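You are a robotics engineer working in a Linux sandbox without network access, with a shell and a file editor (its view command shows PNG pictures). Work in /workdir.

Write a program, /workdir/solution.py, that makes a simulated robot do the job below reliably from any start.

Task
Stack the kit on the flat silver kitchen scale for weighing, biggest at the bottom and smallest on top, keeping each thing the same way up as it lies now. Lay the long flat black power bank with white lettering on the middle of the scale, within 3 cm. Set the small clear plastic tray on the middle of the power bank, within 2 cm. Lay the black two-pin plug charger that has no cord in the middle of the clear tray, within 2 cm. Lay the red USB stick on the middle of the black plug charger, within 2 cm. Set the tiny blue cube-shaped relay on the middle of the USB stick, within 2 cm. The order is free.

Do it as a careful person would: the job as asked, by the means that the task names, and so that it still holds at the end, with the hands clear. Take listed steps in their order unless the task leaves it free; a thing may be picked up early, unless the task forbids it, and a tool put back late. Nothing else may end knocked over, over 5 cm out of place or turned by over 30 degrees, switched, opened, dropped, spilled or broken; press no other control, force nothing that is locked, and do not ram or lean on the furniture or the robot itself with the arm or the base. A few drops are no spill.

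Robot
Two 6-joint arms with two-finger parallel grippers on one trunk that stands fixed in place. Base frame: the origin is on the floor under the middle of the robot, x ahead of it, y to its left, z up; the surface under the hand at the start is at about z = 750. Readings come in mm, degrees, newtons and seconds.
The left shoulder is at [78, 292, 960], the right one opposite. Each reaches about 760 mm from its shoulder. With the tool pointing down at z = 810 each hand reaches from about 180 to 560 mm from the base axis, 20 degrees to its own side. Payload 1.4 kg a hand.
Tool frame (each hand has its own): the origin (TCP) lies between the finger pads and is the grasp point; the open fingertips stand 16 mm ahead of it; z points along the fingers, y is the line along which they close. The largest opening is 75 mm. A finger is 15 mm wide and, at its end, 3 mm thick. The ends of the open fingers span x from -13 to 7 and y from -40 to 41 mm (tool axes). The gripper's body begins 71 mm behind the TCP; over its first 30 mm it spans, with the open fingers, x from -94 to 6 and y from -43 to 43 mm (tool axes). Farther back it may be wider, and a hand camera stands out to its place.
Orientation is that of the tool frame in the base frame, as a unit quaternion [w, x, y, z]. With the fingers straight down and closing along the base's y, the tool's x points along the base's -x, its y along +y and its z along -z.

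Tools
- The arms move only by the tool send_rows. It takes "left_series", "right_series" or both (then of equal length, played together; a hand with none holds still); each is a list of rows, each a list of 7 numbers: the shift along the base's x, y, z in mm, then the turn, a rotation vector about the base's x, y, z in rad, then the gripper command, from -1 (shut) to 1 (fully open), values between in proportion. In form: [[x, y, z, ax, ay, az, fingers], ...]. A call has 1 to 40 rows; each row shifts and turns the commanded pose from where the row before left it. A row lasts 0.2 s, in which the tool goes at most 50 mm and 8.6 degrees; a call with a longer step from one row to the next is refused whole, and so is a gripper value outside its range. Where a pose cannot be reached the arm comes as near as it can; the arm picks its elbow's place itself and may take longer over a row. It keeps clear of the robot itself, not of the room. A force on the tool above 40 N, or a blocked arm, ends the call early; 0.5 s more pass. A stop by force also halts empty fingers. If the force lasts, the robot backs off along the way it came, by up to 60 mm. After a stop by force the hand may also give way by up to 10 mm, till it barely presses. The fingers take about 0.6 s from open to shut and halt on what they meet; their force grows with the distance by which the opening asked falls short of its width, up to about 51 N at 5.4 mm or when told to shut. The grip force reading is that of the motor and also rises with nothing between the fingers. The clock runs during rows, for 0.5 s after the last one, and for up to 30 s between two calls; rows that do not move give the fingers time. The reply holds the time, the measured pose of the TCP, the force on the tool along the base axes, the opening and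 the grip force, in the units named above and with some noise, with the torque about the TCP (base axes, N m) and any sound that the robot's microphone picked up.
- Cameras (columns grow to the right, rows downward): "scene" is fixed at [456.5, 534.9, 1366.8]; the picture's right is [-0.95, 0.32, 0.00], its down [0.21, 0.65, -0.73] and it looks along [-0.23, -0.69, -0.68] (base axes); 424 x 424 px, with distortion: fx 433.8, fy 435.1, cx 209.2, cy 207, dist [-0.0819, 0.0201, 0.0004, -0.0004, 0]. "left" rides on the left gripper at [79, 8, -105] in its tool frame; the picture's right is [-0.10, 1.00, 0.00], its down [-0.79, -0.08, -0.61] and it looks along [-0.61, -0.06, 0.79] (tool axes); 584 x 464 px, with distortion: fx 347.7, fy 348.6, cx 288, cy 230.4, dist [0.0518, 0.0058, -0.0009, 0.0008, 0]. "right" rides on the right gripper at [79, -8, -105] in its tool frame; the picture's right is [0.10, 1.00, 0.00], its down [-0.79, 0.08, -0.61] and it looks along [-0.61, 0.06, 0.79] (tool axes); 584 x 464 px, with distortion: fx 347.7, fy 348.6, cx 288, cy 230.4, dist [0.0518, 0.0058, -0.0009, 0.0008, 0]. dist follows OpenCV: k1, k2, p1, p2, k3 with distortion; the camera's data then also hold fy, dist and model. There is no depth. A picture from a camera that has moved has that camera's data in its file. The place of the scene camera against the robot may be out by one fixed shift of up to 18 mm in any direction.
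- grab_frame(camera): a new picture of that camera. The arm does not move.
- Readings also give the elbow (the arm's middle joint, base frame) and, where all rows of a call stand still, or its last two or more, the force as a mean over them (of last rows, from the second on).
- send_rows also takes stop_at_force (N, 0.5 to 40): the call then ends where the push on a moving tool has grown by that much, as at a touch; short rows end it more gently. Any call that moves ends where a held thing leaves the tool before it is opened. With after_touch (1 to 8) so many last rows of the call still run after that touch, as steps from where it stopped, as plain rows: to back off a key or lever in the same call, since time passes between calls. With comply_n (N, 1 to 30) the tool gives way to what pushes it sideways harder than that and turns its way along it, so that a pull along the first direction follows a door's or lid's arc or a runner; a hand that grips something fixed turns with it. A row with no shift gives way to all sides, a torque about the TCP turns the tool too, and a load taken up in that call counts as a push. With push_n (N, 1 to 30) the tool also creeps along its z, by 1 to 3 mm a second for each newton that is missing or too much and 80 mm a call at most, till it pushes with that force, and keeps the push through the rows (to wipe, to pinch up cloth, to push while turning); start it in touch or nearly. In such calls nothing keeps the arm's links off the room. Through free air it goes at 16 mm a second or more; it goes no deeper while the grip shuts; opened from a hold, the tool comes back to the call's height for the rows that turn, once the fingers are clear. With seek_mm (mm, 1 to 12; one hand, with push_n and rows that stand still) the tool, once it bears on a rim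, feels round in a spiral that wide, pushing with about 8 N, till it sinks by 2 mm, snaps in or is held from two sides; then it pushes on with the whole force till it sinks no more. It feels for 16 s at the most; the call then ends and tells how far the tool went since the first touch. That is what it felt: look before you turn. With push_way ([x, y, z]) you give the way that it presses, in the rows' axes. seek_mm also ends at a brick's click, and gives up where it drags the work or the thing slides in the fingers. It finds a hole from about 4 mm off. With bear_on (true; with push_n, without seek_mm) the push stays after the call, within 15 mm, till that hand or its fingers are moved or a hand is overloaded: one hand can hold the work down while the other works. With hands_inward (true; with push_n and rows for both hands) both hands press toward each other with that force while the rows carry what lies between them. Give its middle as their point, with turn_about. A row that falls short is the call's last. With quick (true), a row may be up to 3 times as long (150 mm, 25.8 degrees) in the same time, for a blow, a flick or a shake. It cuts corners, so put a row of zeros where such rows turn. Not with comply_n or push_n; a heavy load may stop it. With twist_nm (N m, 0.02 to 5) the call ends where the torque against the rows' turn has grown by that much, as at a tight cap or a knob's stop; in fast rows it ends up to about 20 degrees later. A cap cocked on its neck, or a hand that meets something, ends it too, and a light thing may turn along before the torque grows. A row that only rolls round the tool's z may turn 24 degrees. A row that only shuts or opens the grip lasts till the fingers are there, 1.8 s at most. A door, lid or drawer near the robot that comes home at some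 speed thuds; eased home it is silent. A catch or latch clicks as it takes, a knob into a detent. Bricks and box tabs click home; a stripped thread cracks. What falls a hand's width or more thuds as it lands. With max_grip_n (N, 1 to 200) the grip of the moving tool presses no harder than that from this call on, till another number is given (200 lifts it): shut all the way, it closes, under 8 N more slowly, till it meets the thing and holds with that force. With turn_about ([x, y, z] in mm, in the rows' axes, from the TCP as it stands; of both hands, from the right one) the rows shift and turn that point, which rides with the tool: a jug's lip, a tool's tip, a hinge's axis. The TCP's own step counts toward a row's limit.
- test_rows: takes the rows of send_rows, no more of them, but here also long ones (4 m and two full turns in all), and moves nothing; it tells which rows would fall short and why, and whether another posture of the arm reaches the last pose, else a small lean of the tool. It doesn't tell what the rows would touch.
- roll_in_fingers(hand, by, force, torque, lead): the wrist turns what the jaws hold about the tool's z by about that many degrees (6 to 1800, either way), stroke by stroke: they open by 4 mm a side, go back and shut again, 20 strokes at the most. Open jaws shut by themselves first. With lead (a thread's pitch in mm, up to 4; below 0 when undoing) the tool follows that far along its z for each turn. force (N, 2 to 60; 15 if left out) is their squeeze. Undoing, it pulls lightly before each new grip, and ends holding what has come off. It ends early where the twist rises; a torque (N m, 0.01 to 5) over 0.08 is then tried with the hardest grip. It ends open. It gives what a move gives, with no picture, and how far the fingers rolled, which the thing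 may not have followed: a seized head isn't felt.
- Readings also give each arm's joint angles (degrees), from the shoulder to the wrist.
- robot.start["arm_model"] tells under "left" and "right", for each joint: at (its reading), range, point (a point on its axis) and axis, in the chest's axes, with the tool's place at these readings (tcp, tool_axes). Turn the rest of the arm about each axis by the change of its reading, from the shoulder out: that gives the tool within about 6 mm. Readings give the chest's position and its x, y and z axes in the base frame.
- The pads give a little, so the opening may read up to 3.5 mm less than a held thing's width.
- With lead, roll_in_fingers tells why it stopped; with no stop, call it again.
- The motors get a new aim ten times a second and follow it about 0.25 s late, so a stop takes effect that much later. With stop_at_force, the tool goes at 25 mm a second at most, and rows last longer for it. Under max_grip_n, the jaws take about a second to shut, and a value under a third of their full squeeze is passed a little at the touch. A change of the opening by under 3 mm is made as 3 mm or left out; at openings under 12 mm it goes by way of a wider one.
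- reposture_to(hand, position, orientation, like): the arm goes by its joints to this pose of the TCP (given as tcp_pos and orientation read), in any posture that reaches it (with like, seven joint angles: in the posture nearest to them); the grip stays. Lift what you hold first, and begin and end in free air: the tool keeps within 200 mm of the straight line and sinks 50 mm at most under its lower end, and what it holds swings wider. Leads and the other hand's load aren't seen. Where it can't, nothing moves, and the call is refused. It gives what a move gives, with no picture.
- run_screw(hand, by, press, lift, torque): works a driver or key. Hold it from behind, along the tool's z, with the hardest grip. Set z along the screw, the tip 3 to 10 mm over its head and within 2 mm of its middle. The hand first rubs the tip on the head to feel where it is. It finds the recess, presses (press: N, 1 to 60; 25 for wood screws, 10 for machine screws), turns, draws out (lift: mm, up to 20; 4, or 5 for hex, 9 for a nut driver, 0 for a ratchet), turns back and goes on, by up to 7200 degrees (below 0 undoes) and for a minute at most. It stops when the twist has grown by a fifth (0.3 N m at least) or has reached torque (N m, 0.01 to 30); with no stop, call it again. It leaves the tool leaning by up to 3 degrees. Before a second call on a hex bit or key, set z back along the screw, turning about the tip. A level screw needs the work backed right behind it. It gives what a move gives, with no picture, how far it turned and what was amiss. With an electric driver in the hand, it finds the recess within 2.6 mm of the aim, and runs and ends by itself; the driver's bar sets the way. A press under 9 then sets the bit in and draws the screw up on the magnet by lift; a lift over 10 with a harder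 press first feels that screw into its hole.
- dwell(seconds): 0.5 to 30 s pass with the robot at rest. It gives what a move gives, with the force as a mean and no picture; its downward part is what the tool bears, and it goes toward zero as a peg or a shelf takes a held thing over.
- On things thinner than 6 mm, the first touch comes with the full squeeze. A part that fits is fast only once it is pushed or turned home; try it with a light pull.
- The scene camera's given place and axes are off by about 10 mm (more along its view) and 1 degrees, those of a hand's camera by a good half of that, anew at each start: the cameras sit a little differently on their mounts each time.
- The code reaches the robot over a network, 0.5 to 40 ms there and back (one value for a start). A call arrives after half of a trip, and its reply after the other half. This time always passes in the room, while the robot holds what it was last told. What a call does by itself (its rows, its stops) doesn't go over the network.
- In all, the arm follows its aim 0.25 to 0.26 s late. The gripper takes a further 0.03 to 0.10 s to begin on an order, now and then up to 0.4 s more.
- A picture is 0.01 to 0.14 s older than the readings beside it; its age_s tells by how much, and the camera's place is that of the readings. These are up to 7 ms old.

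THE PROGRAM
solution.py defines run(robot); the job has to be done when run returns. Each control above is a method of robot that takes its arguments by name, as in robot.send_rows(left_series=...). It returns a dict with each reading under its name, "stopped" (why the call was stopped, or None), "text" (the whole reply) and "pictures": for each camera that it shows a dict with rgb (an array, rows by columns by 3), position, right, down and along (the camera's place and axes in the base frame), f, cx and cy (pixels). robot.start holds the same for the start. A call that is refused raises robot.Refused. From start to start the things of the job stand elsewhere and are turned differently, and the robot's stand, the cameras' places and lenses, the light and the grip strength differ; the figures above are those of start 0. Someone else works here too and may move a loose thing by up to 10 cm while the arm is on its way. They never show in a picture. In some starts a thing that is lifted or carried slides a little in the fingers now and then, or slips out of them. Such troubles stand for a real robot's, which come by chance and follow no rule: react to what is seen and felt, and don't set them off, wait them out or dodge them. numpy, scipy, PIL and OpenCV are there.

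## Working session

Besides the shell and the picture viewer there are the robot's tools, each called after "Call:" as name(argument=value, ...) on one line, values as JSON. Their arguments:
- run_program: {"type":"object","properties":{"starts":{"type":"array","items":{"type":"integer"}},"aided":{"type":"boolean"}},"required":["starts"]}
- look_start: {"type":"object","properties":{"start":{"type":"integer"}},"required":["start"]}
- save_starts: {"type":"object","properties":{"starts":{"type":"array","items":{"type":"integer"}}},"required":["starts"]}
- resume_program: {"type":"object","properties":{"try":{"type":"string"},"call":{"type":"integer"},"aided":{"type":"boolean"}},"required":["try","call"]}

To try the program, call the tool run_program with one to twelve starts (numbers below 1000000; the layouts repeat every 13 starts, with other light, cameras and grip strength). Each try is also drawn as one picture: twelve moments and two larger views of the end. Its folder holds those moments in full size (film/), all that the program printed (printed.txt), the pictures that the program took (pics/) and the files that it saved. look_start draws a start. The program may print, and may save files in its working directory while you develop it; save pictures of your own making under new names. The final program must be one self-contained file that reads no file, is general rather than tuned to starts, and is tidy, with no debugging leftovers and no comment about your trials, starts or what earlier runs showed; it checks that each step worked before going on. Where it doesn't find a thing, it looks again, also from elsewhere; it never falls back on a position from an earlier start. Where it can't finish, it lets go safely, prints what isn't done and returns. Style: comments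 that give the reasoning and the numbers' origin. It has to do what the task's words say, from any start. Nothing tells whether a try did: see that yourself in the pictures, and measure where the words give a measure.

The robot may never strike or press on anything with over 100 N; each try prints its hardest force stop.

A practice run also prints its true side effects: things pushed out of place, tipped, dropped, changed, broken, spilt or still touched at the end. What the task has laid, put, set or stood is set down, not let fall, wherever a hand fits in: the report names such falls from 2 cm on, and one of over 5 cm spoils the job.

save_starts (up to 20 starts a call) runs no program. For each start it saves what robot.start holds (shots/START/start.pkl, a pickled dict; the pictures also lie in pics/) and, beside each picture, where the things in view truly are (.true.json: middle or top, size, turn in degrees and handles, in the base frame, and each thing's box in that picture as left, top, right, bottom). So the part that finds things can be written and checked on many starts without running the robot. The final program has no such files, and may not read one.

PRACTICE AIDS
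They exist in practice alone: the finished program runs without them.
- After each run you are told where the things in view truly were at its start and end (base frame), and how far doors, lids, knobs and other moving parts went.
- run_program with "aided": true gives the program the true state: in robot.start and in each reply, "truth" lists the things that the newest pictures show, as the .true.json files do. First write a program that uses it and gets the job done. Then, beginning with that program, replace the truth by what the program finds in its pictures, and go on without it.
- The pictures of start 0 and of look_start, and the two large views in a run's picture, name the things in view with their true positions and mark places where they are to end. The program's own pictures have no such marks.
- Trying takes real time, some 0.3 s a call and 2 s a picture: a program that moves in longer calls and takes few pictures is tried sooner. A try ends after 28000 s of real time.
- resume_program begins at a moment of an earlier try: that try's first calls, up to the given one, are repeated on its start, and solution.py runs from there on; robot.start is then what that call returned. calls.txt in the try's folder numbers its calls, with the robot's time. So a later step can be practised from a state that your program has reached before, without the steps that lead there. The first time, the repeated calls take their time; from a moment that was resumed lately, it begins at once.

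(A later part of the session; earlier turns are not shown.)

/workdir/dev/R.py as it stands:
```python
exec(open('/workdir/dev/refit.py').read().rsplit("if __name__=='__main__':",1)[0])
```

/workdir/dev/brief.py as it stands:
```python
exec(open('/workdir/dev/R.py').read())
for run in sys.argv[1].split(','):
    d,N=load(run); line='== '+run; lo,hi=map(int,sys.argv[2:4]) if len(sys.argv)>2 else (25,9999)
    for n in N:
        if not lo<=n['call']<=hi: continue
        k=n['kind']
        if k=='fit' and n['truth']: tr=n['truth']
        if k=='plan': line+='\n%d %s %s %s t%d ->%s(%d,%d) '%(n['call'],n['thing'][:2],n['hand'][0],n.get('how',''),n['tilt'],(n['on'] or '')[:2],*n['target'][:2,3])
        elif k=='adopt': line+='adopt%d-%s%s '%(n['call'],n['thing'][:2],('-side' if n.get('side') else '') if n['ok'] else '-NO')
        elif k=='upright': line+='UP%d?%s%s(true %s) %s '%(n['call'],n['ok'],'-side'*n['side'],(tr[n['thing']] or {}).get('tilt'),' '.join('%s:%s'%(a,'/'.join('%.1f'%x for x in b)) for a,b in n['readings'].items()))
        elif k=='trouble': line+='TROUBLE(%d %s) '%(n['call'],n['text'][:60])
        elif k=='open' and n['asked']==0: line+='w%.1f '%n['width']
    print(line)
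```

Call:
run_program(starts=[16,19,20,25,27], aided=true)

```text
start 16: the program ran to its end; ended at 365 s after 172 calls; force stops 0; side effects: none; picture: runs/022_start16/film.png
truly, at the start (base frame, mm): power bank middle [480.0, 10.0, 758.0], turned -90.0 degrees; kitchen scale middle [480.0, -170.0, 759.0], turned -90.0 degrees; small clear tray middle [540.0, 150.0, 762.0], turned -90.0 degrees; plug charger middle [420.0, 130.0, 762.0], turned -90.0 degrees; usb stick middle [400.0, 240.0, 754.0], turned -90.0 degrees; relay middle [510.0, 260.0, 758.0], turned -90.0 degrees; kitchen scale tare button middle [394.0, -225.0, 769.0], slid to -0.0 (shut 0.0, open 2.0); wide clear box lid middle [475.0, 531.0, 928.0], turned -89.0 degrees; wide clear box middle [475.0, 531.0, 850.0], turned -89.0 degrees; keypad double zero key middle [644.0, 302.0, 770.0], slid to -0.0 (shut 0.0, open 3.0); keypad dot key middle [644.0, 321.0, 770.0], slid to -0.0 (shut 0.0, open 3.0); keypad zero key middle [644.0, 350.0, 770.0], slid to -0.0 (shut 0.0, open 3.0); pliers middle [650.0, 175.0, 758.0], turned -76.0 degrees; forward arrow key middle [643.0, 383.0, 770.0], slid to -0.0 (shut 0.0, open 3.0); circuit board middle [655.0, -495.0, 762.0], turned -86.0 degrees; keypad ok key middle [663.0, 303.0, 770.0], slid to -0.0 (shut 0.0, open 3.0)
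truly, at the end (base frame, mm): power bank middle [480.0, 10.0, 758.0], turned -90.0 degrees; kitchen scale middle [480.0, -170.0, 759.0], turned -90.0 degrees; small clear tray middle [540.0, 150.0, 762.0], turned -90.0 degrees; plug charger middle [398.0, 119.0, 762.0], turned -180.0 degrees; usb stick middle [400.0, 240.0, 754.0], turned -90.0 degrees; relay middle [357.0, 9.0, 758.0], turned -136.0 degrees; wide clear box lid middle [475.0, 531.0, 928.0], turned -89.0 degrees; kitchen scale tare button middle [394.0, -225.0, 769.0], slid to -0.0 (shut 0.0, open 2.0); wide clear box middle [475.0, 531.0, 850.0], turned -89.0 degrees
truly, parts that move: kitchen scale tare button slides from 0 (shut) to 2 (open) mm: -0 at the start, -0 to -0 on the way, -0 at the end; keypad double zero key slides from 0 (shut) to 3 (open) mm: -0 at the start, -0 to -0 on the way, -0 at the end; keypad dot key slides from 0 (shut) to 3 (open) mm: -0 at the start, -0 to -0 on the way, -0 at the end; keypad zero key slides from 0 (shut) to 3 (open) mm: -0 at the start, -0 to -0 on the way, -0 at the end; forward arrow key slides from 0 (shut) to 3 (open) mm: -0 at the start, -0 to -0 on the way, -0 at the end; keypad ok key slides from 0 (shut) to 3 (open) mm: -0 at the start, -0 to -0 on the way, -0 at the end; keypad three key slides from 0 (shut) to 3 (open) mm: -0 at the start, -0 to -0 on the way, -0 at the end; keypad two key slides from 0 (shut) to 3 (open) mm: -0 at the start, -0 to -0 on the way, -0 at the end
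plug charger rolls 1
plug charger upright 2 true tilt 0
relay rolls 1
relay upright 2 true tilt 0

start 19: the program ran to its end; ended at 818 s after 406 calls; force stops 0; side effects: none; picture: runs/022_start19/film.png
truly, at the start (base frame, mm): power bank middle [517.0, 69.0, 758.0], turned -90.0 degrees; kitchen scale middle [451.0, -206.0, 759.0], turned 7.0 degrees; small clear tray middle [557.0, 197.0, 762.0], turned -90.0 degrees; plug charger middle [396.0, 90.0, 762.0], turned -90.0 degrees; usb stick middle [454.0, 345.0, 754.0], turned -90.0 degrees; relay middle [629.0, 247.0, 758.0], turned 58.0 degrees; wide clear box lid middle [525.0, 531.0, 928.0], turned -89.0 degrees; wide clear box middle [525.0, 531.0, 850.0], turned -89.0 degrees; kitchen scale tare button middle [516.0, -285.0, 769.0], slid to -0.0 (shut 0.0, open 2.0); keypad dot key middle [694.0, 321.0, 770.0], slid to -0.0 (shut 0.0, open 3.0); keypad double zero key middle [694.0, 302.0, 770.0], slid to -0.0 (shut 0.0, open 3.0); keypad zero key middle [694.0, 350.0, 770.0], slid to -0.0 (shut 0.0, open 3.0); forward arrow key middle [693.0, 383.0, 770.0], slid to -0.0 (shut 0.0, open 3.0); down arrow key middle [693.0, 402.0, 770.0], slid to -0.0 (shut 0.0, open 3.0); back arrow key middle [692.0, 421.0, 770.0], slid to -0.0 (shut 0.0, open 3.0); keypad three key middle [713.0, 321.0, 770.0], slid to -0.0 (shut 0.0, open 3.0)
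truly, at the end (base frame, mm): power bank middle [517.0, 69.0, 758.0], turned -90.0 degrees; kitchen scale middle [451.0, -206.0, 759.0], turned 7.0 degrees; small clear tray middle [557.0, 197.0, 762.0], turned -90.0 degrees; plug charger middle [445.0, 177.0, 762.0], turned -180.0 degrees; usb stick middle [454.0, 345.0, 754.0], turned -90.0 degrees; relay middle [404.0, 7.0, 758.0], turned -135.0 degrees; wide clear box lid middle [525.0, 531.0, 928.0], turned -89.0 degrees; kitchen scale tare button middle [516.0, -285.0, 769.0], slid to -0.0 (shut 0.0, open 2.0); wide clear box middle [525.0, 531.0, 850.0], turned -89.0 degrees
truly, parts that move: kitchen scale tare button slides from 0 (shut) to 2 (open) mm: -0 at the start, -0 to -0 on the way, -0 at the end; keypad dot key slides from 0 (shut) to 3 (open) mm: -0 at the start, -0 to -0 on the way, -0 at the end; keypad double zero key slides from 0 (shut) to 3 (open) mm: -0 at the start, -0 to -0 on the way, -0 at the end; keypad zero key slides from 0 (shut) to 3 (open) mm: -0 at the start, -0 to -0 on the way, -0 at the end; forward arrow key slides from 0 (shut) to 3 (open) mm: -0 at the start, -0 to -0 on the way, -0 at the end; down arrow key slides from 0 (shut) to 3 (open) mm: -0 at the start, -0 to -0 on the way, -0 at the end; back arrow key slides from 0 (shut) to 3 (open) mm: -0 at the start, -0 to -0 on the way, -0 at the end; keypad three key slides from 0 (shut) to 3 (open) mm: -0 at the start, -0 to -0 on the way, -0 at the end
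plug charger rolls 1
plug charger upright 2 true tilt 0
relay rolls 2
relay upright 4 true tilt 0

start 20: the program ran to its end; ended at 1171 s after 598 calls; force stops 0; side effects: none; picture: runs/022_start20/film.png
truly, at the start (base frame, mm): power bank middle [379.0, 63.0, 758.0], turned -90.0 degrees; kitchen scale middle [414.0, -127.0, 759.0], turned 108.0 degrees; small clear tray middle [477.0, 183.0, 762.0], turned -90.0 degrees; plug charger middle [355.0, 175.0, 762.0], turned -90.0 degrees; usb stick middle [304.0, 256.0, 754.0], turned -90.0 degrees; relay middle [514.0, 378.0, 758.0], turned 24.0 degrees; kitchen scale tare button middle [479.0, -48.0, 769.0], slid to -0.0 (shut 0.0, open 2.0); wide clear box lid middle [425.0, 581.0, 928.0], turned -89.0 degrees; wide clear box middle [425.0, 581.0, 850.0], turned -89.0 degrees; keypad dot key middle [594.0, 371.0, 770.0], slid to -0.0 (shut 0.0, open 3.0); keypad double zero key middle [594.0, 352.0, 770.0], slid to -0.0 (shut 0.0, open 3.0); keypad zero key middle [594.0, 400.0, 770.0], slid to -0.0 (shut 0.0, open 3.0); forward arrow key middle [593.0, 433.0, 770.0], slid to -0.0 (shut 0.0, open 3.0); down arrow key middle [593.0, 452.0, 770.0], slid to -0.0 (shut 0.0, open 3.0); back arrow key middle [592.0, 471.0, 770.0], slid to -0.0 (shut 0.0, open 3.0); keypad three key middle [613.0, 372.0, 770.0], slid to -0.0 (shut 0.0, open 3.0)
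truly, at the end (base frame, mm): power bank middle [379.0, 63.0, 758.0], turned -90.0 degrees; kitchen scale middle [414.0, -127.0, 759.0], turned 108.0 degrees; small clear tray middle [548.0, 154.0, 762.0], turned -45.0 degrees; plug charger middle [377.0, 180.0, 762.0], turned -1.0 degrees; usb stick middle [304.0, 256.0, 754.0], turned -90.0 degrees; relay middle [448.0, 147.0, 758.0], turned -179.0 degrees; wide clear box lid middle [425.0, 581.0, 928.0], turned -89.0 degrees; wide clear box middle [425.0, 581.0, 850.0], turned -89.0 degrees
truly, parts that move: kitchen scale tare button slides from 0 (shut) to 2 (open) mm: -0 at the start, -0 to -0 on the way, -0 at the end; keypad dot key slides from 0 (shut) to 3 (open) mm: -0 at the start, -0 to -0 on the way, -0 at the end; keypad double zero key slides from 0 (shut) to 3 (open) mm: -0 at the start, -0 to -0 on the way, -0 at the end; keypad zero key slides from 0 (shut) to 3 (open) mm: -0 at the start, -0 to -0 on the way, -0 at the end; forward arrow key slides from 0 (shut) to 3 (open) mm: -0 at the start, -0 to -0 on the way, -0 at the end; down arrow key slides from 0 (shut) to 3 (open) mm: -0 at the start, -0 to -0 on the way, -0 at the end; back arrow key slides from 0 (shut) to 3 (open) mm: -0 at the start, -0 to -0 on the way, -0 at the end; keypad three key slides from 0 (shut) to 3 (open) mm: -0 at the start, -0 to -0 on the way, -0 at the end
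plug charger rolls 2
Trouble: the left arm stopped: stopped in row 6 (left hand): the held thing lef
plug charger upright 4 true tilt 0
relay rolls 2
Trouble: the relay lies otherwise than was planned for
relay upright 4 true tilt 0

start 25: the program ran to its end; ended at 382 s after 167 calls; force stops 0; side effects: none; picture: runs/022_start25/film.png
truly, at the start (base frame, mm): power bank middle [411.0, -225.0, 758.0], turned -90.0 degrees; kitchen scale middle [406.0, -465.0, 759.0], turned 8.0 degrees; small clear tray middle [428.0, 8.0, 762.0], turned -90.0 degrees; plug charger middle [299.0, -115.0, 762.0], turned -90.0 degrees; usb stick middle [324.0, -39.0, 754.0], turned -90.0 degrees; relay middle [470.0, 166.0, 758.0], turned -6.0 degrees; test button middle [627.0, -289.0, 769.0], slid to -0.0 (shut 0.0, open 3.0); cell tester middle [632.0, -268.0, 764.0], turned -81.0 degrees; rechargeable cell middle [617.0, -177.0, 761.0], turned -106.0 degrees; cell charger middle [625.0, -385.0, 764.0], turned -95.0 degrees; rechargeable cell middle [624.0, -153.0, 761.0], turned -100.0 degrees; cell tray middle [626.0, -139.0, 755.0], turned -101.0 degrees; rechargeable cell middle [625.0, -124.0, 761.0], turned -104.0 degrees; kitchen scale tare button middle [472.0, -543.0, 769.0], slid to -0.0 (shut 0.0, open 2.0); rechargeable cell middle [637.0, -101.0, 761.0], turned -97.0 degrees; wide clear box lid middle [425.0, 381.0, 928.0], turned -89.0 degrees
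truly, at the end (base frame, mm): power bank middle [411.0, -225.0, 758.0], turned -90.0 degrees; kitchen scale middle [406.0, -465.0, 759.0], turned 8.0 degrees; small clear tray middle [428.0, 8.0, 762.0], turned -90.0 degrees; plug charger middle [400.0, -104.0, 762.0], turned 180.0 degrees; usb stick middle [324.0, -39.0, 754.0], turned -90.0 degrees; relay middle [490.0, -61.0, 758.0], turned 86.0 degrees; wide clear box middle [425.0, 381.0, 850.0], turned -89.0 degrees; kitchen scale tare button middle [472.0, -543.0, 769.0], slid to -0.0 (shut 0.0, open 2.0)
truly, parts that move: test button slides from 0 (shut) to 3 (open) mm: -0 at the start, -0 to -0 on the way, -0 at the end; kitchen scale tare button slides from 0 (shut) to 2 (open) mm: -0 at the start, -0 to -0 on the way, -0 at the end; keypad zero key slides from 0 (shut) to 3 (open) mm: -0 at the start, -0 to -0 on the way, -0 at the end; keypad dot key slides from 0 (shut) to 3 (open) mm: -0 at the start, -0 to -0 on the way, -0 at the end; keypad double zero key slides from 0 (shut) to 3 (open) mm: -0 at the start, -0 to -0 on the way, -0 at the end; keypad two key slides from 0 (shut) to 3 (open) mm: -0 at the start, -0 to -0 on the way, -0 at the end; keypad three key slides from 0 (shut) to 3 (open) mm: -0 at the start, -0 to -0 on the way, -0 at the end; keypad ok key slides from 0 (shut) to 3 (open) mm: -0 at the start, -0 to -0 on the way, -0 at the end
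plug charger rolls 1
plug charger upright 2 true tilt 0
relay rolls 1
relay upright 2 true tilt 0

start 27: the program ran to its end; ended at 534 s after 268 calls; force stops 0; side effects: none; picture: runs/022_start27/film.png
truly, at the start (base frame, mm): power bank middle [380.0, 60.0, 758.0], turned -90.0 degrees; kitchen scale middle [380.0, -120.0, 759.0], turned -90.0 degrees; small clear tray middle [440.0, 200.0, 762.0], turned -90.0 degrees; plug charger middle [320.0, 180.0, 762.0], turned -90.0 degrees; usb stick middle [300.0, 290.0, 754.0], turned -90.0 degrees; relay middle [410.0, 310.0, 758.0], turned -90.0 degrees; wide clear box lid middle [375.0, 581.0, 928.0], turned -89.0 degrees; kitchen scale tare button middle [294.0, -175.0, 769.0], slid to -0.0 (shut 0.0, open 2.0); wide clear box middle [374.0, 581.0, 850.0], turned -89.0 degrees; keypad double zero key middle [544.0, 352.0, 770.0], slid to -0.0 (shut 0.0, open 3.0); keypad dot key middle [544.0, 371.0, 770.0], slid to -0.0 (shut 0.0, open 3.0); keypad zero key middle [543.0, 400.0, 770.0], slid to -0.0 (shut 0.0, open 3.0); forward arrow key middle [543.0, 433.0, 770.0], slid to -0.0 (shut 0.0, open 3.0); keypad ok key middle [563.0, 353.0, 770.0], slid to -0.0 (shut 0.0, open 3.0); keypad three key middle [563.0, 372.0, 770.0], slid to -0.0 (shut 0.0, open 3.0); keypad two key middle [563.0, 391.0, 770.0], slid to -0.0 (shut 0.0, open 3.0)
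truly, at the end (base frame, mm): power bank middle [380.0, 60.0, 758.0], turned -90.0 degrees; kitchen scale middle [380.0, -120.0, 759.0], turned -90.0 degrees; small clear tray middle [440.0, 200.0, 762.0], turned -90.0 degrees; plug charger middle [340.0, 163.0, 762.0], turned -180.0 degrees; usb stick middle [300.0, 290.0, 754.0], turned -90.0 degrees; relay middle [494.0, 132.0, 758.0], turned -131.0 degrees; wide clear box lid middle [375.0, 581.0, 928.0], turned -89.0 degrees; kitchen scale tare button middle [294.0, -175.0, 769.0], slid to -0.0 (shut 0.0, open 2.0); wide clear box middle [374.0, 581.0, 850.0], turned -89.0 degrees; circuit board middle [555.0, -445.0, 762.0], turned -86.0 degrees; pliers middle [550.0, 225.0, 758.0], turned -76.0 degrees
truly, parts that move: kitchen scale tare button slides from 0 (shut) to 2 (open) mm: -0 at the start, -0 to -0 on the way, -0 at the end; keypad double zero key slides from 0 (shut) to 3 (open) mm: -0 at the start, -0 to -0 on the way, -0 at the end; keypad dot key slides from 0 (shut) to 3 (open) mm: -0 at the start, -0 to -0 on the way, -0 at the end; keypad zero key slides from 0 (shut) to 3 (open) mm: -0 at the start, -0 to -0 on the way, -0 at the end; forward arrow key slides from 0 (shut) to 3 (open) mm: -0 at the start, -0 to -0 on the way, -0 at the end; keypad ok key slides from 0 (shut) to 3 (open) mm: -0 at the start, -0 to -0 on the way, -0 at the end; keypad three key slides from 0 (shut) to 3 (open) mm: -0 at the start, -0 to -0 on the way, -0 at the end; keypad two key slides from 0 (shut) to 3 (open) mm: -0 at the start, -0 to -0 on the way, -0 at the end
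plug charger rolls 1
plug charger upright 2 true tilt 0
relay rolls 1
relay upright 2 true tilt 0
```

```bash
cd /workdir && ./build.sh && wc -l solution.py src/*.py && cat src/00_head.py src/10_kin.py src/20_things.py
```

```text
1854 solution.py
  1854 solution.py
    89 src/00_head.py
    58 src/10_kin.py
   107 src/20_things.py
   138 src/30_view.py
   398 src/40_world.py
   170 src/45_find.py
   103 src/50_arm.py
   347 src/60_plan.py
   386 src/70_job.py
  3650 total
"""Stack the kit on the kitchen scale: power bank, clear tray, charger, USB stick, relay.

The arms' readings are off by millimetres and degrees, so the program fits the outlines of the
things, and of its own fingers, in every picture. One filter holds the things' places together
with the errors of both arms and of all cameras. Things are stacked from the bottom up. What no
single arm can bring to the scale is passed on by way of a free spot on the desk.

Lengths are in mm. Angles are in degrees unless they are rotation vectors. Poses are 4 x 4 matrices.
"""
import collections
import contextlib
import functools
import itertools
import math
from dataclasses import dataclass, replace

import cv2
import numpy as np

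DESK = 750.0
HANDS = ("left", "right")


class Trouble(Exception):
    """A step did not work; the text says which."""


# ---------------------------------------------------------------- poses

def pose(shift=(0, 0, 0), turn=(0, 0, 0)):
    """The pose with this place and this rotation vector (degrees)."""
    T = np.eye(4)
    T[:3, :3] = cv2.Rodrigues(np.radians(np.asarray(turn, float)))[0]
    T[:3, 3] = shift
    return T


def turn_between(A, B):
    """The rotation vector (degrees, outer axes) that turns pose A to pose B."""
    return np.degrees(cv2.Rodrigues(B[:3, :3] @ A[:3, :3].T)[0].ravel())


def nudged(T, change):
    """T turned about its own origin by change[:3] and shifted by change[3:], in the outer axes."""
    out = pose(turn=change[:3]) @ T
    out[:3, 3] = T[:3, 3] + change[3:]
    return out


def difference(A, B):
    """The change that nudges pose A to pose B."""
    return np.r_[turn_between(A, B), (B - A)[:3, 3]]


def shifted(T, shift):
    return pose(shift) @ T


def raised(T, height):
    return shifted(T, (0, 0, height))


def backed_off(T, height):
    """The tool pose drawn back along its fingers till it is that much higher."""
    return T @ pose((0, 0, height / T[2, 2]))


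def apply(T, points):
    return np.asarray(points) @ T[:3, :3].T + T[:3, 3]


def yaw_of(T):
    return math.degrees(math.atan2(T[1, 0], T[0, 0]))


def level_pose(x, y, z, yaw):
    return pose((x, y, z), (0, 0, yaw))


def hand_turn(yaw, tilt=0.0, lean=0.0):
    """Fingers down with the camera behind them, looking along yaw. A tilt swings the fingertips
    forward, away from the camera; a lean swings them to the left."""
    return (pose(turn=(0, 0, yaw)) @ pose(turn=(lean, 0, 0)) @ pose(turn=(0, -tilt, 0))
            @ np.diag([-1.0, 1.0, -1.0, 1.0]))


inverse = np.linalg.inv


# ---------------------------------------------------------------- the arms' geometry

# From robot.start["arm_model"]: each of the six joints as its place in the link before it and its
# axis. Angles count from an arm that stands straight up, alike for both arms.
ARM_FOOT = {"left": (60.0, 300.0, 960.0), "right": (60.0, -300.0, 960.0)}
LINKS = (((0, 0, 0), 2), ((20, 0, 0), 1), ((0, 0, 264), 1), ((-60, 0, 245), 1), ((0, 0, 74), 0),
         ((0, 0, 0), 2))
WRIST_TO_TCP = (43.6, 0.0, 166.4)
# The joints' ranges, less a few degrees for corrections. The elbow is straight at 13.8 degrees.
JOINT_LOW = np.array([-120, -80, 30, -84, -80, -114])
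JOINT_HIGH = np.array([120, 112, 168, 84, 80, 114])


def link_poses(hand, joints):
    """The poses of the six joints and, last, of the tool."""
    T, out = pose(ARM_FOOT[hand]), []
    for (shift, axis), angle in zip(LINKS, joints):
        T = T @ pose(shift, np.eye(3)[axis] * angle)
        out.append(T)
    return out + [T @ pose(WRIST_TO_TCP)]


def joints_for(hand, T):
    """The joint angles for a tool pose, elbow up. Beyond reach, the elbow comes out straight."""
    wrist = T[:3, 3] - T[:3, :3] @ WRIST_TO_TCP - ARM_FOOT[hand]
    swing = math.atan2(wrist[1], wrist[0])
    outward = np.array([math.cos(swing), math.sin(swing), 0.0])
    across = np.array([-outward[1], outward[0], 0.0])
    x_axis, y_axis, z_axis = T[:3, :3].T
    pitch = math.atan2(z_axis @ outward, z_axis[2]) % (2 * math.pi)
    upper, fore, crank = 264.0, math.hypot(60, 245), math.atan2(60, 245)
    far = wrist @ outward - 20 - 74 * math.sin(pitch)
    high = wrist[2] - 74 * math.cos(pitch)
    bend = math.acos(np.clip((far ** 2 + high ** 2 - upper ** 2 - fore ** 2) / (2 * upper * fore), -1, 1))
    shoulder = math.atan2(far, high) - math.atan2(fore * math.sin(bend), upper + fore * math.cos(bend))
    hinge = outward * math.cos(pitch) - np.array([0, 0, math.sin(pitch)])
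    return np.degrees([swing, shoulder, bend + crank, pitch - shoulder - bend - crank,
                       -math.asin(z_axis @ across), math.atan2(-(y_axis @ hinge), x_axis @ hinge)])


@functools.lru_cache(64)
def hand_levers(hand, joints):
    """The lever (m) with which the hand's weight turns each joint."""
    *links, tool = link_poses(hand, joints)
    middle = apply(tool, (-30, 0, -100))
    return np.array([np.cross(middle - T[:3, 3], (0, 0, -0.001)) @ T[:3, axis] for T, (_, axis) in zip(links, LINKS)])


def within_range(joints, slack):
    return bool(np.all((joints >= JOINT_LOW - slack) & (joints <= JOINT_HIGH + slack)))


def read_pose(reply, hand):
    w, *v = reply[hand + "_orientation"]
    size = np.linalg.norm(v)
    return pose(reply[hand + "_tcp_pos"], np.array(v) / size * math.degrees(2 * math.atan2(size, w)))


# ---------------------------------------------------------------- the things

# A face is "top", or a side named by the yaw of a hand that looks at it.
SIDES = (0, 90, 180, 270)
LETTERED = 3.0    # white strokes over the picture's grain: plain faces read 1 to 2.5, lettering 4 to 20


def rounded_box(half_length, half_width, low, high, corner, edge):
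    """Points on a box whose upright corners and level edges are rounded with these two radii."""
    points = []
    for middle, up in ((low + edge, -1), (high - edge, 1)):
        for rise, around, x, y in itertools.product(np.radians([0, 30, 60, 90]), np.radians(range(0, 91, 18)),
                                                    (1, -1), (1, -1)):
            radius = corner - edge + edge * math.cos(rise)
            points.append((x * (half_length - corner + radius * math.cos(around)),
                           y * (half_width - corner + radius * math.sin(around)),
                           middle + up * edge * math.sin(rise)))
    return np.array(points)


@dataclass(eq=False)
class Thing:
    """A thing's frame has its origin under the middle of its body, x along its length and z up."""
    name: str
    size: tuple             # length, width and height of the body, without pins or plug
    shape: tuple            # the rounded box that makes its outline in a picture
    shade: tuple            # weights of red, green and blue whose sum drops from inside the outline to outside
    tone: tuple             # its log brightness, redness and blueness against the wood beside it
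    tone_spread: tuple
    deck: float             # the height at which it carries the next thing
    tolerance: float = 20   # how far from the middle of its support the task lets it lie
    grip_yaws: tuple = (0, 180)   # 0 and 180 close the fingers across it, 90 and 270 along it
    tip_height: float = 2   # of the fingertips over its underside
    force: float = 15       # N, of the grip
    most_lean: float = 5    # of fingers that lift it; with more they hold it too loosely for that
    off_middle: tuple = ()  # other places along it where it can be taken
    clear: bool = False
    prong_length: float = 0
    prongs: tuple = ()      # (y, z) of a line on a pin or the plug, and y of the bare desk on either side of it
    lettered: bool = False  # on top, which tells the way up after a fall
    twin: object = None     # the same thing in its other posture, if that has another outline
    on_side: bool = False
    prong_votes: float = 0  # above zero where the pictures show the prongs at its +x end
    parent: object = None   # what carries it: another thing, a hand's name, or None for the desk
    anchor: object = None   # its pose on the parent, before the filter's correction; None while it is lost
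    last: object = None     # its pose when it was lost

    def __post_init__(self):
        self.body = rounded_box(*self.shape)
        self.low, self.high = self.body.min(0), self.body.max(0)
        self.readings = collections.defaultdict(list)     # of lettering, for each face that has been seen

    def along(self, share):
        """The pose on its underside that lies this share of the prongs' length from the middle, toward them."""
        return pose((share * math.copysign(self.prong_length, self.prong_votes), 0, 0))


def lettered_faces(thing):
    return [face for face, readings in thing.readings.items() if np.median(readings) > LETTERED]


def rests_on(thing):
    """The things under it."""
    return [thing.parent, *rests_on(thing.parent)] if isinstance(thing.parent, Thing) else []


def make_things():
    """The scale and the kit in the order of the stack. Sizes and colours are measured in pictures."""
    # The tray leaves the fingers no room beside the charger, so they take it by its ends, over the pins.
    charger = Thing("plug charger", (43, 36, 24), (21.3, 17.7, 0, 23.5, 6, 3.4),
                    (-1, 0, 0.35), (-0.7, -0.1, 0.12), (0.5, 0.13, 0.11), deck=24, grip_yaws=(90, 270), tip_height=15,
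                    force=25, prong_length=19, prongs=((9.7, 12, 3, 16), (-9.7, 12, -3, -16)), lettered=True)
    charger.twin = replace(charger, size=(43, 24, 36), shape=(21.3, 11.8, 0, 35.4, 4.5, 4), grip_yaws=(0, 180),
                           tip_height=22, prongs=((0, 27.7, -7, 7), (0, 8.3, -7, 7)), twin=charger, on_side=True)
    return [
        Thing("kitchen scale", (220, 170, 18), (109.3, 84.1, 11.5, 18, 19, 1),
              None, (0, -0.18, 0.2), (2, 0.12, 0.12), deck=18),
        Thing("power bank", (140, 68, 16), (69.8, 33.8, 0, 15.9, 8, 5),
              (-1, 0, 0.35), (-0.65, -0.12, 0.14), (0.5, 0.13, 0.11), deck=16, tolerance=30, force=45),
        Thing("clear tray", (85, 50, 24), (42.3, 24.8, 0, 24, 5, 0.5),
              (-0.6, 0, 1), (-0.18, -0.07, 0.12), (0.18, 0.06, 0.06), deck=4, tip_height=4, force=12,
              off_middle=(18, -18), clear=True),
        charger,
        Thing("USB stick", (45, 18, 9), (22.2, 9.1, 0, 9.1, 3.9, 3.6),
              (0.4, -1, 0), (-0.25, 0.6, 0.11), (0.5, 0.28, 0.12), deck=9, tip_height=1.5, off_middle=(12, -12),
              prong_length=13, prongs=((3, 6.8, -15, 15), (-3, 6.8, -15, 15)), lettered=True),
        Thing("relay", (19, 15.5, 15), (9.4, 7.7, 0, 15, 0.3, 0.3),
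              (-1, 0, 0.8), (-0.3, -0.48, 0.66), (0.55, 0.25, 0.28), deck=15, grip_yaws=(0, 90, 180, 270),
              tip_height=3, force=12, most_lean=12, lettered=True),
    ]


# The tall clear box that stands on the left of the desk, with its lid: depth, width, height.
TALL_BOX = (150, 262, 212)
# The robot's platform and the feet of its arms, as boxes round the origin (from test_rows' refusals).
TRUNK = ((336, 900, 112), (260, 740, 270))

# A finger's outline as the hand's camera sees it, in tool axes with y counted from the pad (measured):
# root, knee, outer and inner corner of the tip, the tip's far corner, and the far edge's upper end.
FINGER = np.array([(10.3, 22.5, -53.6), (9.55, 6.66, -13.7), (8.35, 2.58, 15.1), (7.13, 0.2, 15.9),
                   (-4.34, -0.06, 14.6), (-48.3, 1.2, -38.2)])


def finger(width, side):
    return (FINGER + (0, width / 2, 0)) * (1, side, 1)
```

```bash
cd /workdir && export OMP_NUM_THREADS=1 && python dev/brief.py 022_start20 | head -40; cat build.sh; ls; ls dev
```

```text
== 022_start20w42.2 
54 pl l roll t42 ->(370,170) w41.8 adopt90-pl-side UP96?False-side(true 90) top:8.4/1.3/7.8 180:2.7/3.1 270:2.3 90:6.8 
96 pl r roll t42 ->(362,200) w42.2 adopt123-pl UP129?False(true 180) top:1.6/1.9/1.9 270:2.2/2.5 0:2.5 180:19.6 
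129 pl l carry t0 ->(370,160) w42.2 adopt148-pl UP154?False(true 180) top:1.6/2.1/1.7 270:2.1/2.5 180:12.3 
154 pl l carry t6 ->(370,160) w42.2 UP189?False(true 180) top:1.6/2.1/1.7/1.3/1.8/2.4 270:2.1/2.5/2.7 180:12.3 0:2.8/2.5 90:2.1 
189 pl r roll t42 ->(359,180) w41.8 adopt214-pl-side UP220?False-side(true 90) top:5.7/2.2/2.1 270:2.5/2.1 0:2.9 180:33.3 
220 pl l carry t0 ->(370,180) w23.5 UP253?False-side(true 90) top:5.7/2.2/2.1/11.0/1.3/5.1 270:2.5/2.1/2.4 0:2.9/2.6/2.5 180:33.3 90:9.1 
253 pl l roll t42 ->(370,167) w42.2 adopt276-pl UP282?True(true 0) top:4.9/8.6/10.1 0:3.0/2.7 90:1.8 270:2.4 
282 re l roll t42 ->(530,45) w15.2 adopt309-re adopt316-re UP316?False(true 90) top:2.8 0:7.6 
316 re l drag t18 ->(492,109) adopt318-re TROUBLE(318 the relay lies otherwise than was planned for) UP324?False(true 90) top:2.5/3.4/3.0 90:3.8/7.5 180:1.5/1.9 
324 re l drag t18 ->(494,111) w15.2 
352 cl l carry t12 ->(550,160) adopt354-re w49.7 adopt394-re adopt396-re UP396?False(true 90) top:2.6 180:6.9 
396 re l carry t6 ->(450,140) w15.2 
428 re l roll t42 ->(450,145) adopt438-cl-NO w15.2 adopt457-re UP463?False(true 180) top:1.5/1.2/1.8 270:2.0/1.3 0:1.8 180:1.6 
463 re l carry t0 ->(450,140) w15.2 UP498?False(true 180) top:1.5/1.2/1.8/1.5/1.8/1.4 270:2.0/1.3/1.9 0:1.8 180:1.6/1.7/2.3 90:1.6 
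498 re l roll t42 ->(450,144) adopt506-cl-NO w18.5 adopt523-re UP529?False(true 90) top:1.6/1.4/2.1 0:1.9/2.1 90:5.4 270:1.7 
529 re l carry t0 ->(490,100) w18.5 UP565?False(true 90) top:1.6/1.4/2.1/1.7/1.7/1.8 0:1.9/2.1 90:5.4/7.2 270:1.7/1.5 180:2.0/2.6 
565 re l roll t42 ->(450,144) w18.5 adopt591-re UP597?True(true 0) top:14.4/17.0/17.6 0:2.4/2.0 90:1.6 270:1.9 
#!/bin/sh
cd /workdir; cat src/[0-9]*.py > solution.py; [ "$1" = final ] || cat dev/logwrap.py >> solution.py; python -c "import solution" && wc -l solution.py
build.sh
dev
pics
runs
shots
solution.py
src
src_016
src_020
start0
view
R.py
arm.py
base_probe.py
boxcache.pkl
boxcache.py
boxdata.py
boxm.py
boxn.py
boxt.py
boxview.py
brief.py
cal.pkl
cal2.pkl
camerr.py
cand.py
cand0.pkl
cand1.pkl
candrep.py
common.py
det.pkl
efit.py
finger.pkl
h.py
kin.py
lay.py
letter.pkl
letter.py
letter2.pkl
letter2.py
logwrap.py
montage.py
newlay.py
overview.py
plansim.py
pool1.pkl
pool2.pkl
pool3.pkl
pool4.pkl
pool5.pkl
probe_settle.py
refind.py
refit.py
rep.py
replay.py
resurv.py
rollsim.py
sc.py
scpool.py
sct.py
sctune.py
shape_p.pkl
shapes_dev.py
sheet.py
slips.py
sm.py
sub.py
surv.py
survcache.pkl
survcache.py
survey_probe.py
t1.py
t10.py
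t2.py
t3.py
t4.py
t5.py
t6.py
t7.py
t8.py
t9.py
tl.py
topstat.py
truecam15.pkl
truecam17.pkl
truecam19.pkl
truecam20.pkl
truecam21.pkl
truecam22.pkl
truecam23.pkl
truecam24.pkl
truecam25.pkl
truecam26.pkl
truecam29.pkl
truecam31.pkl
tumblehook.py
```

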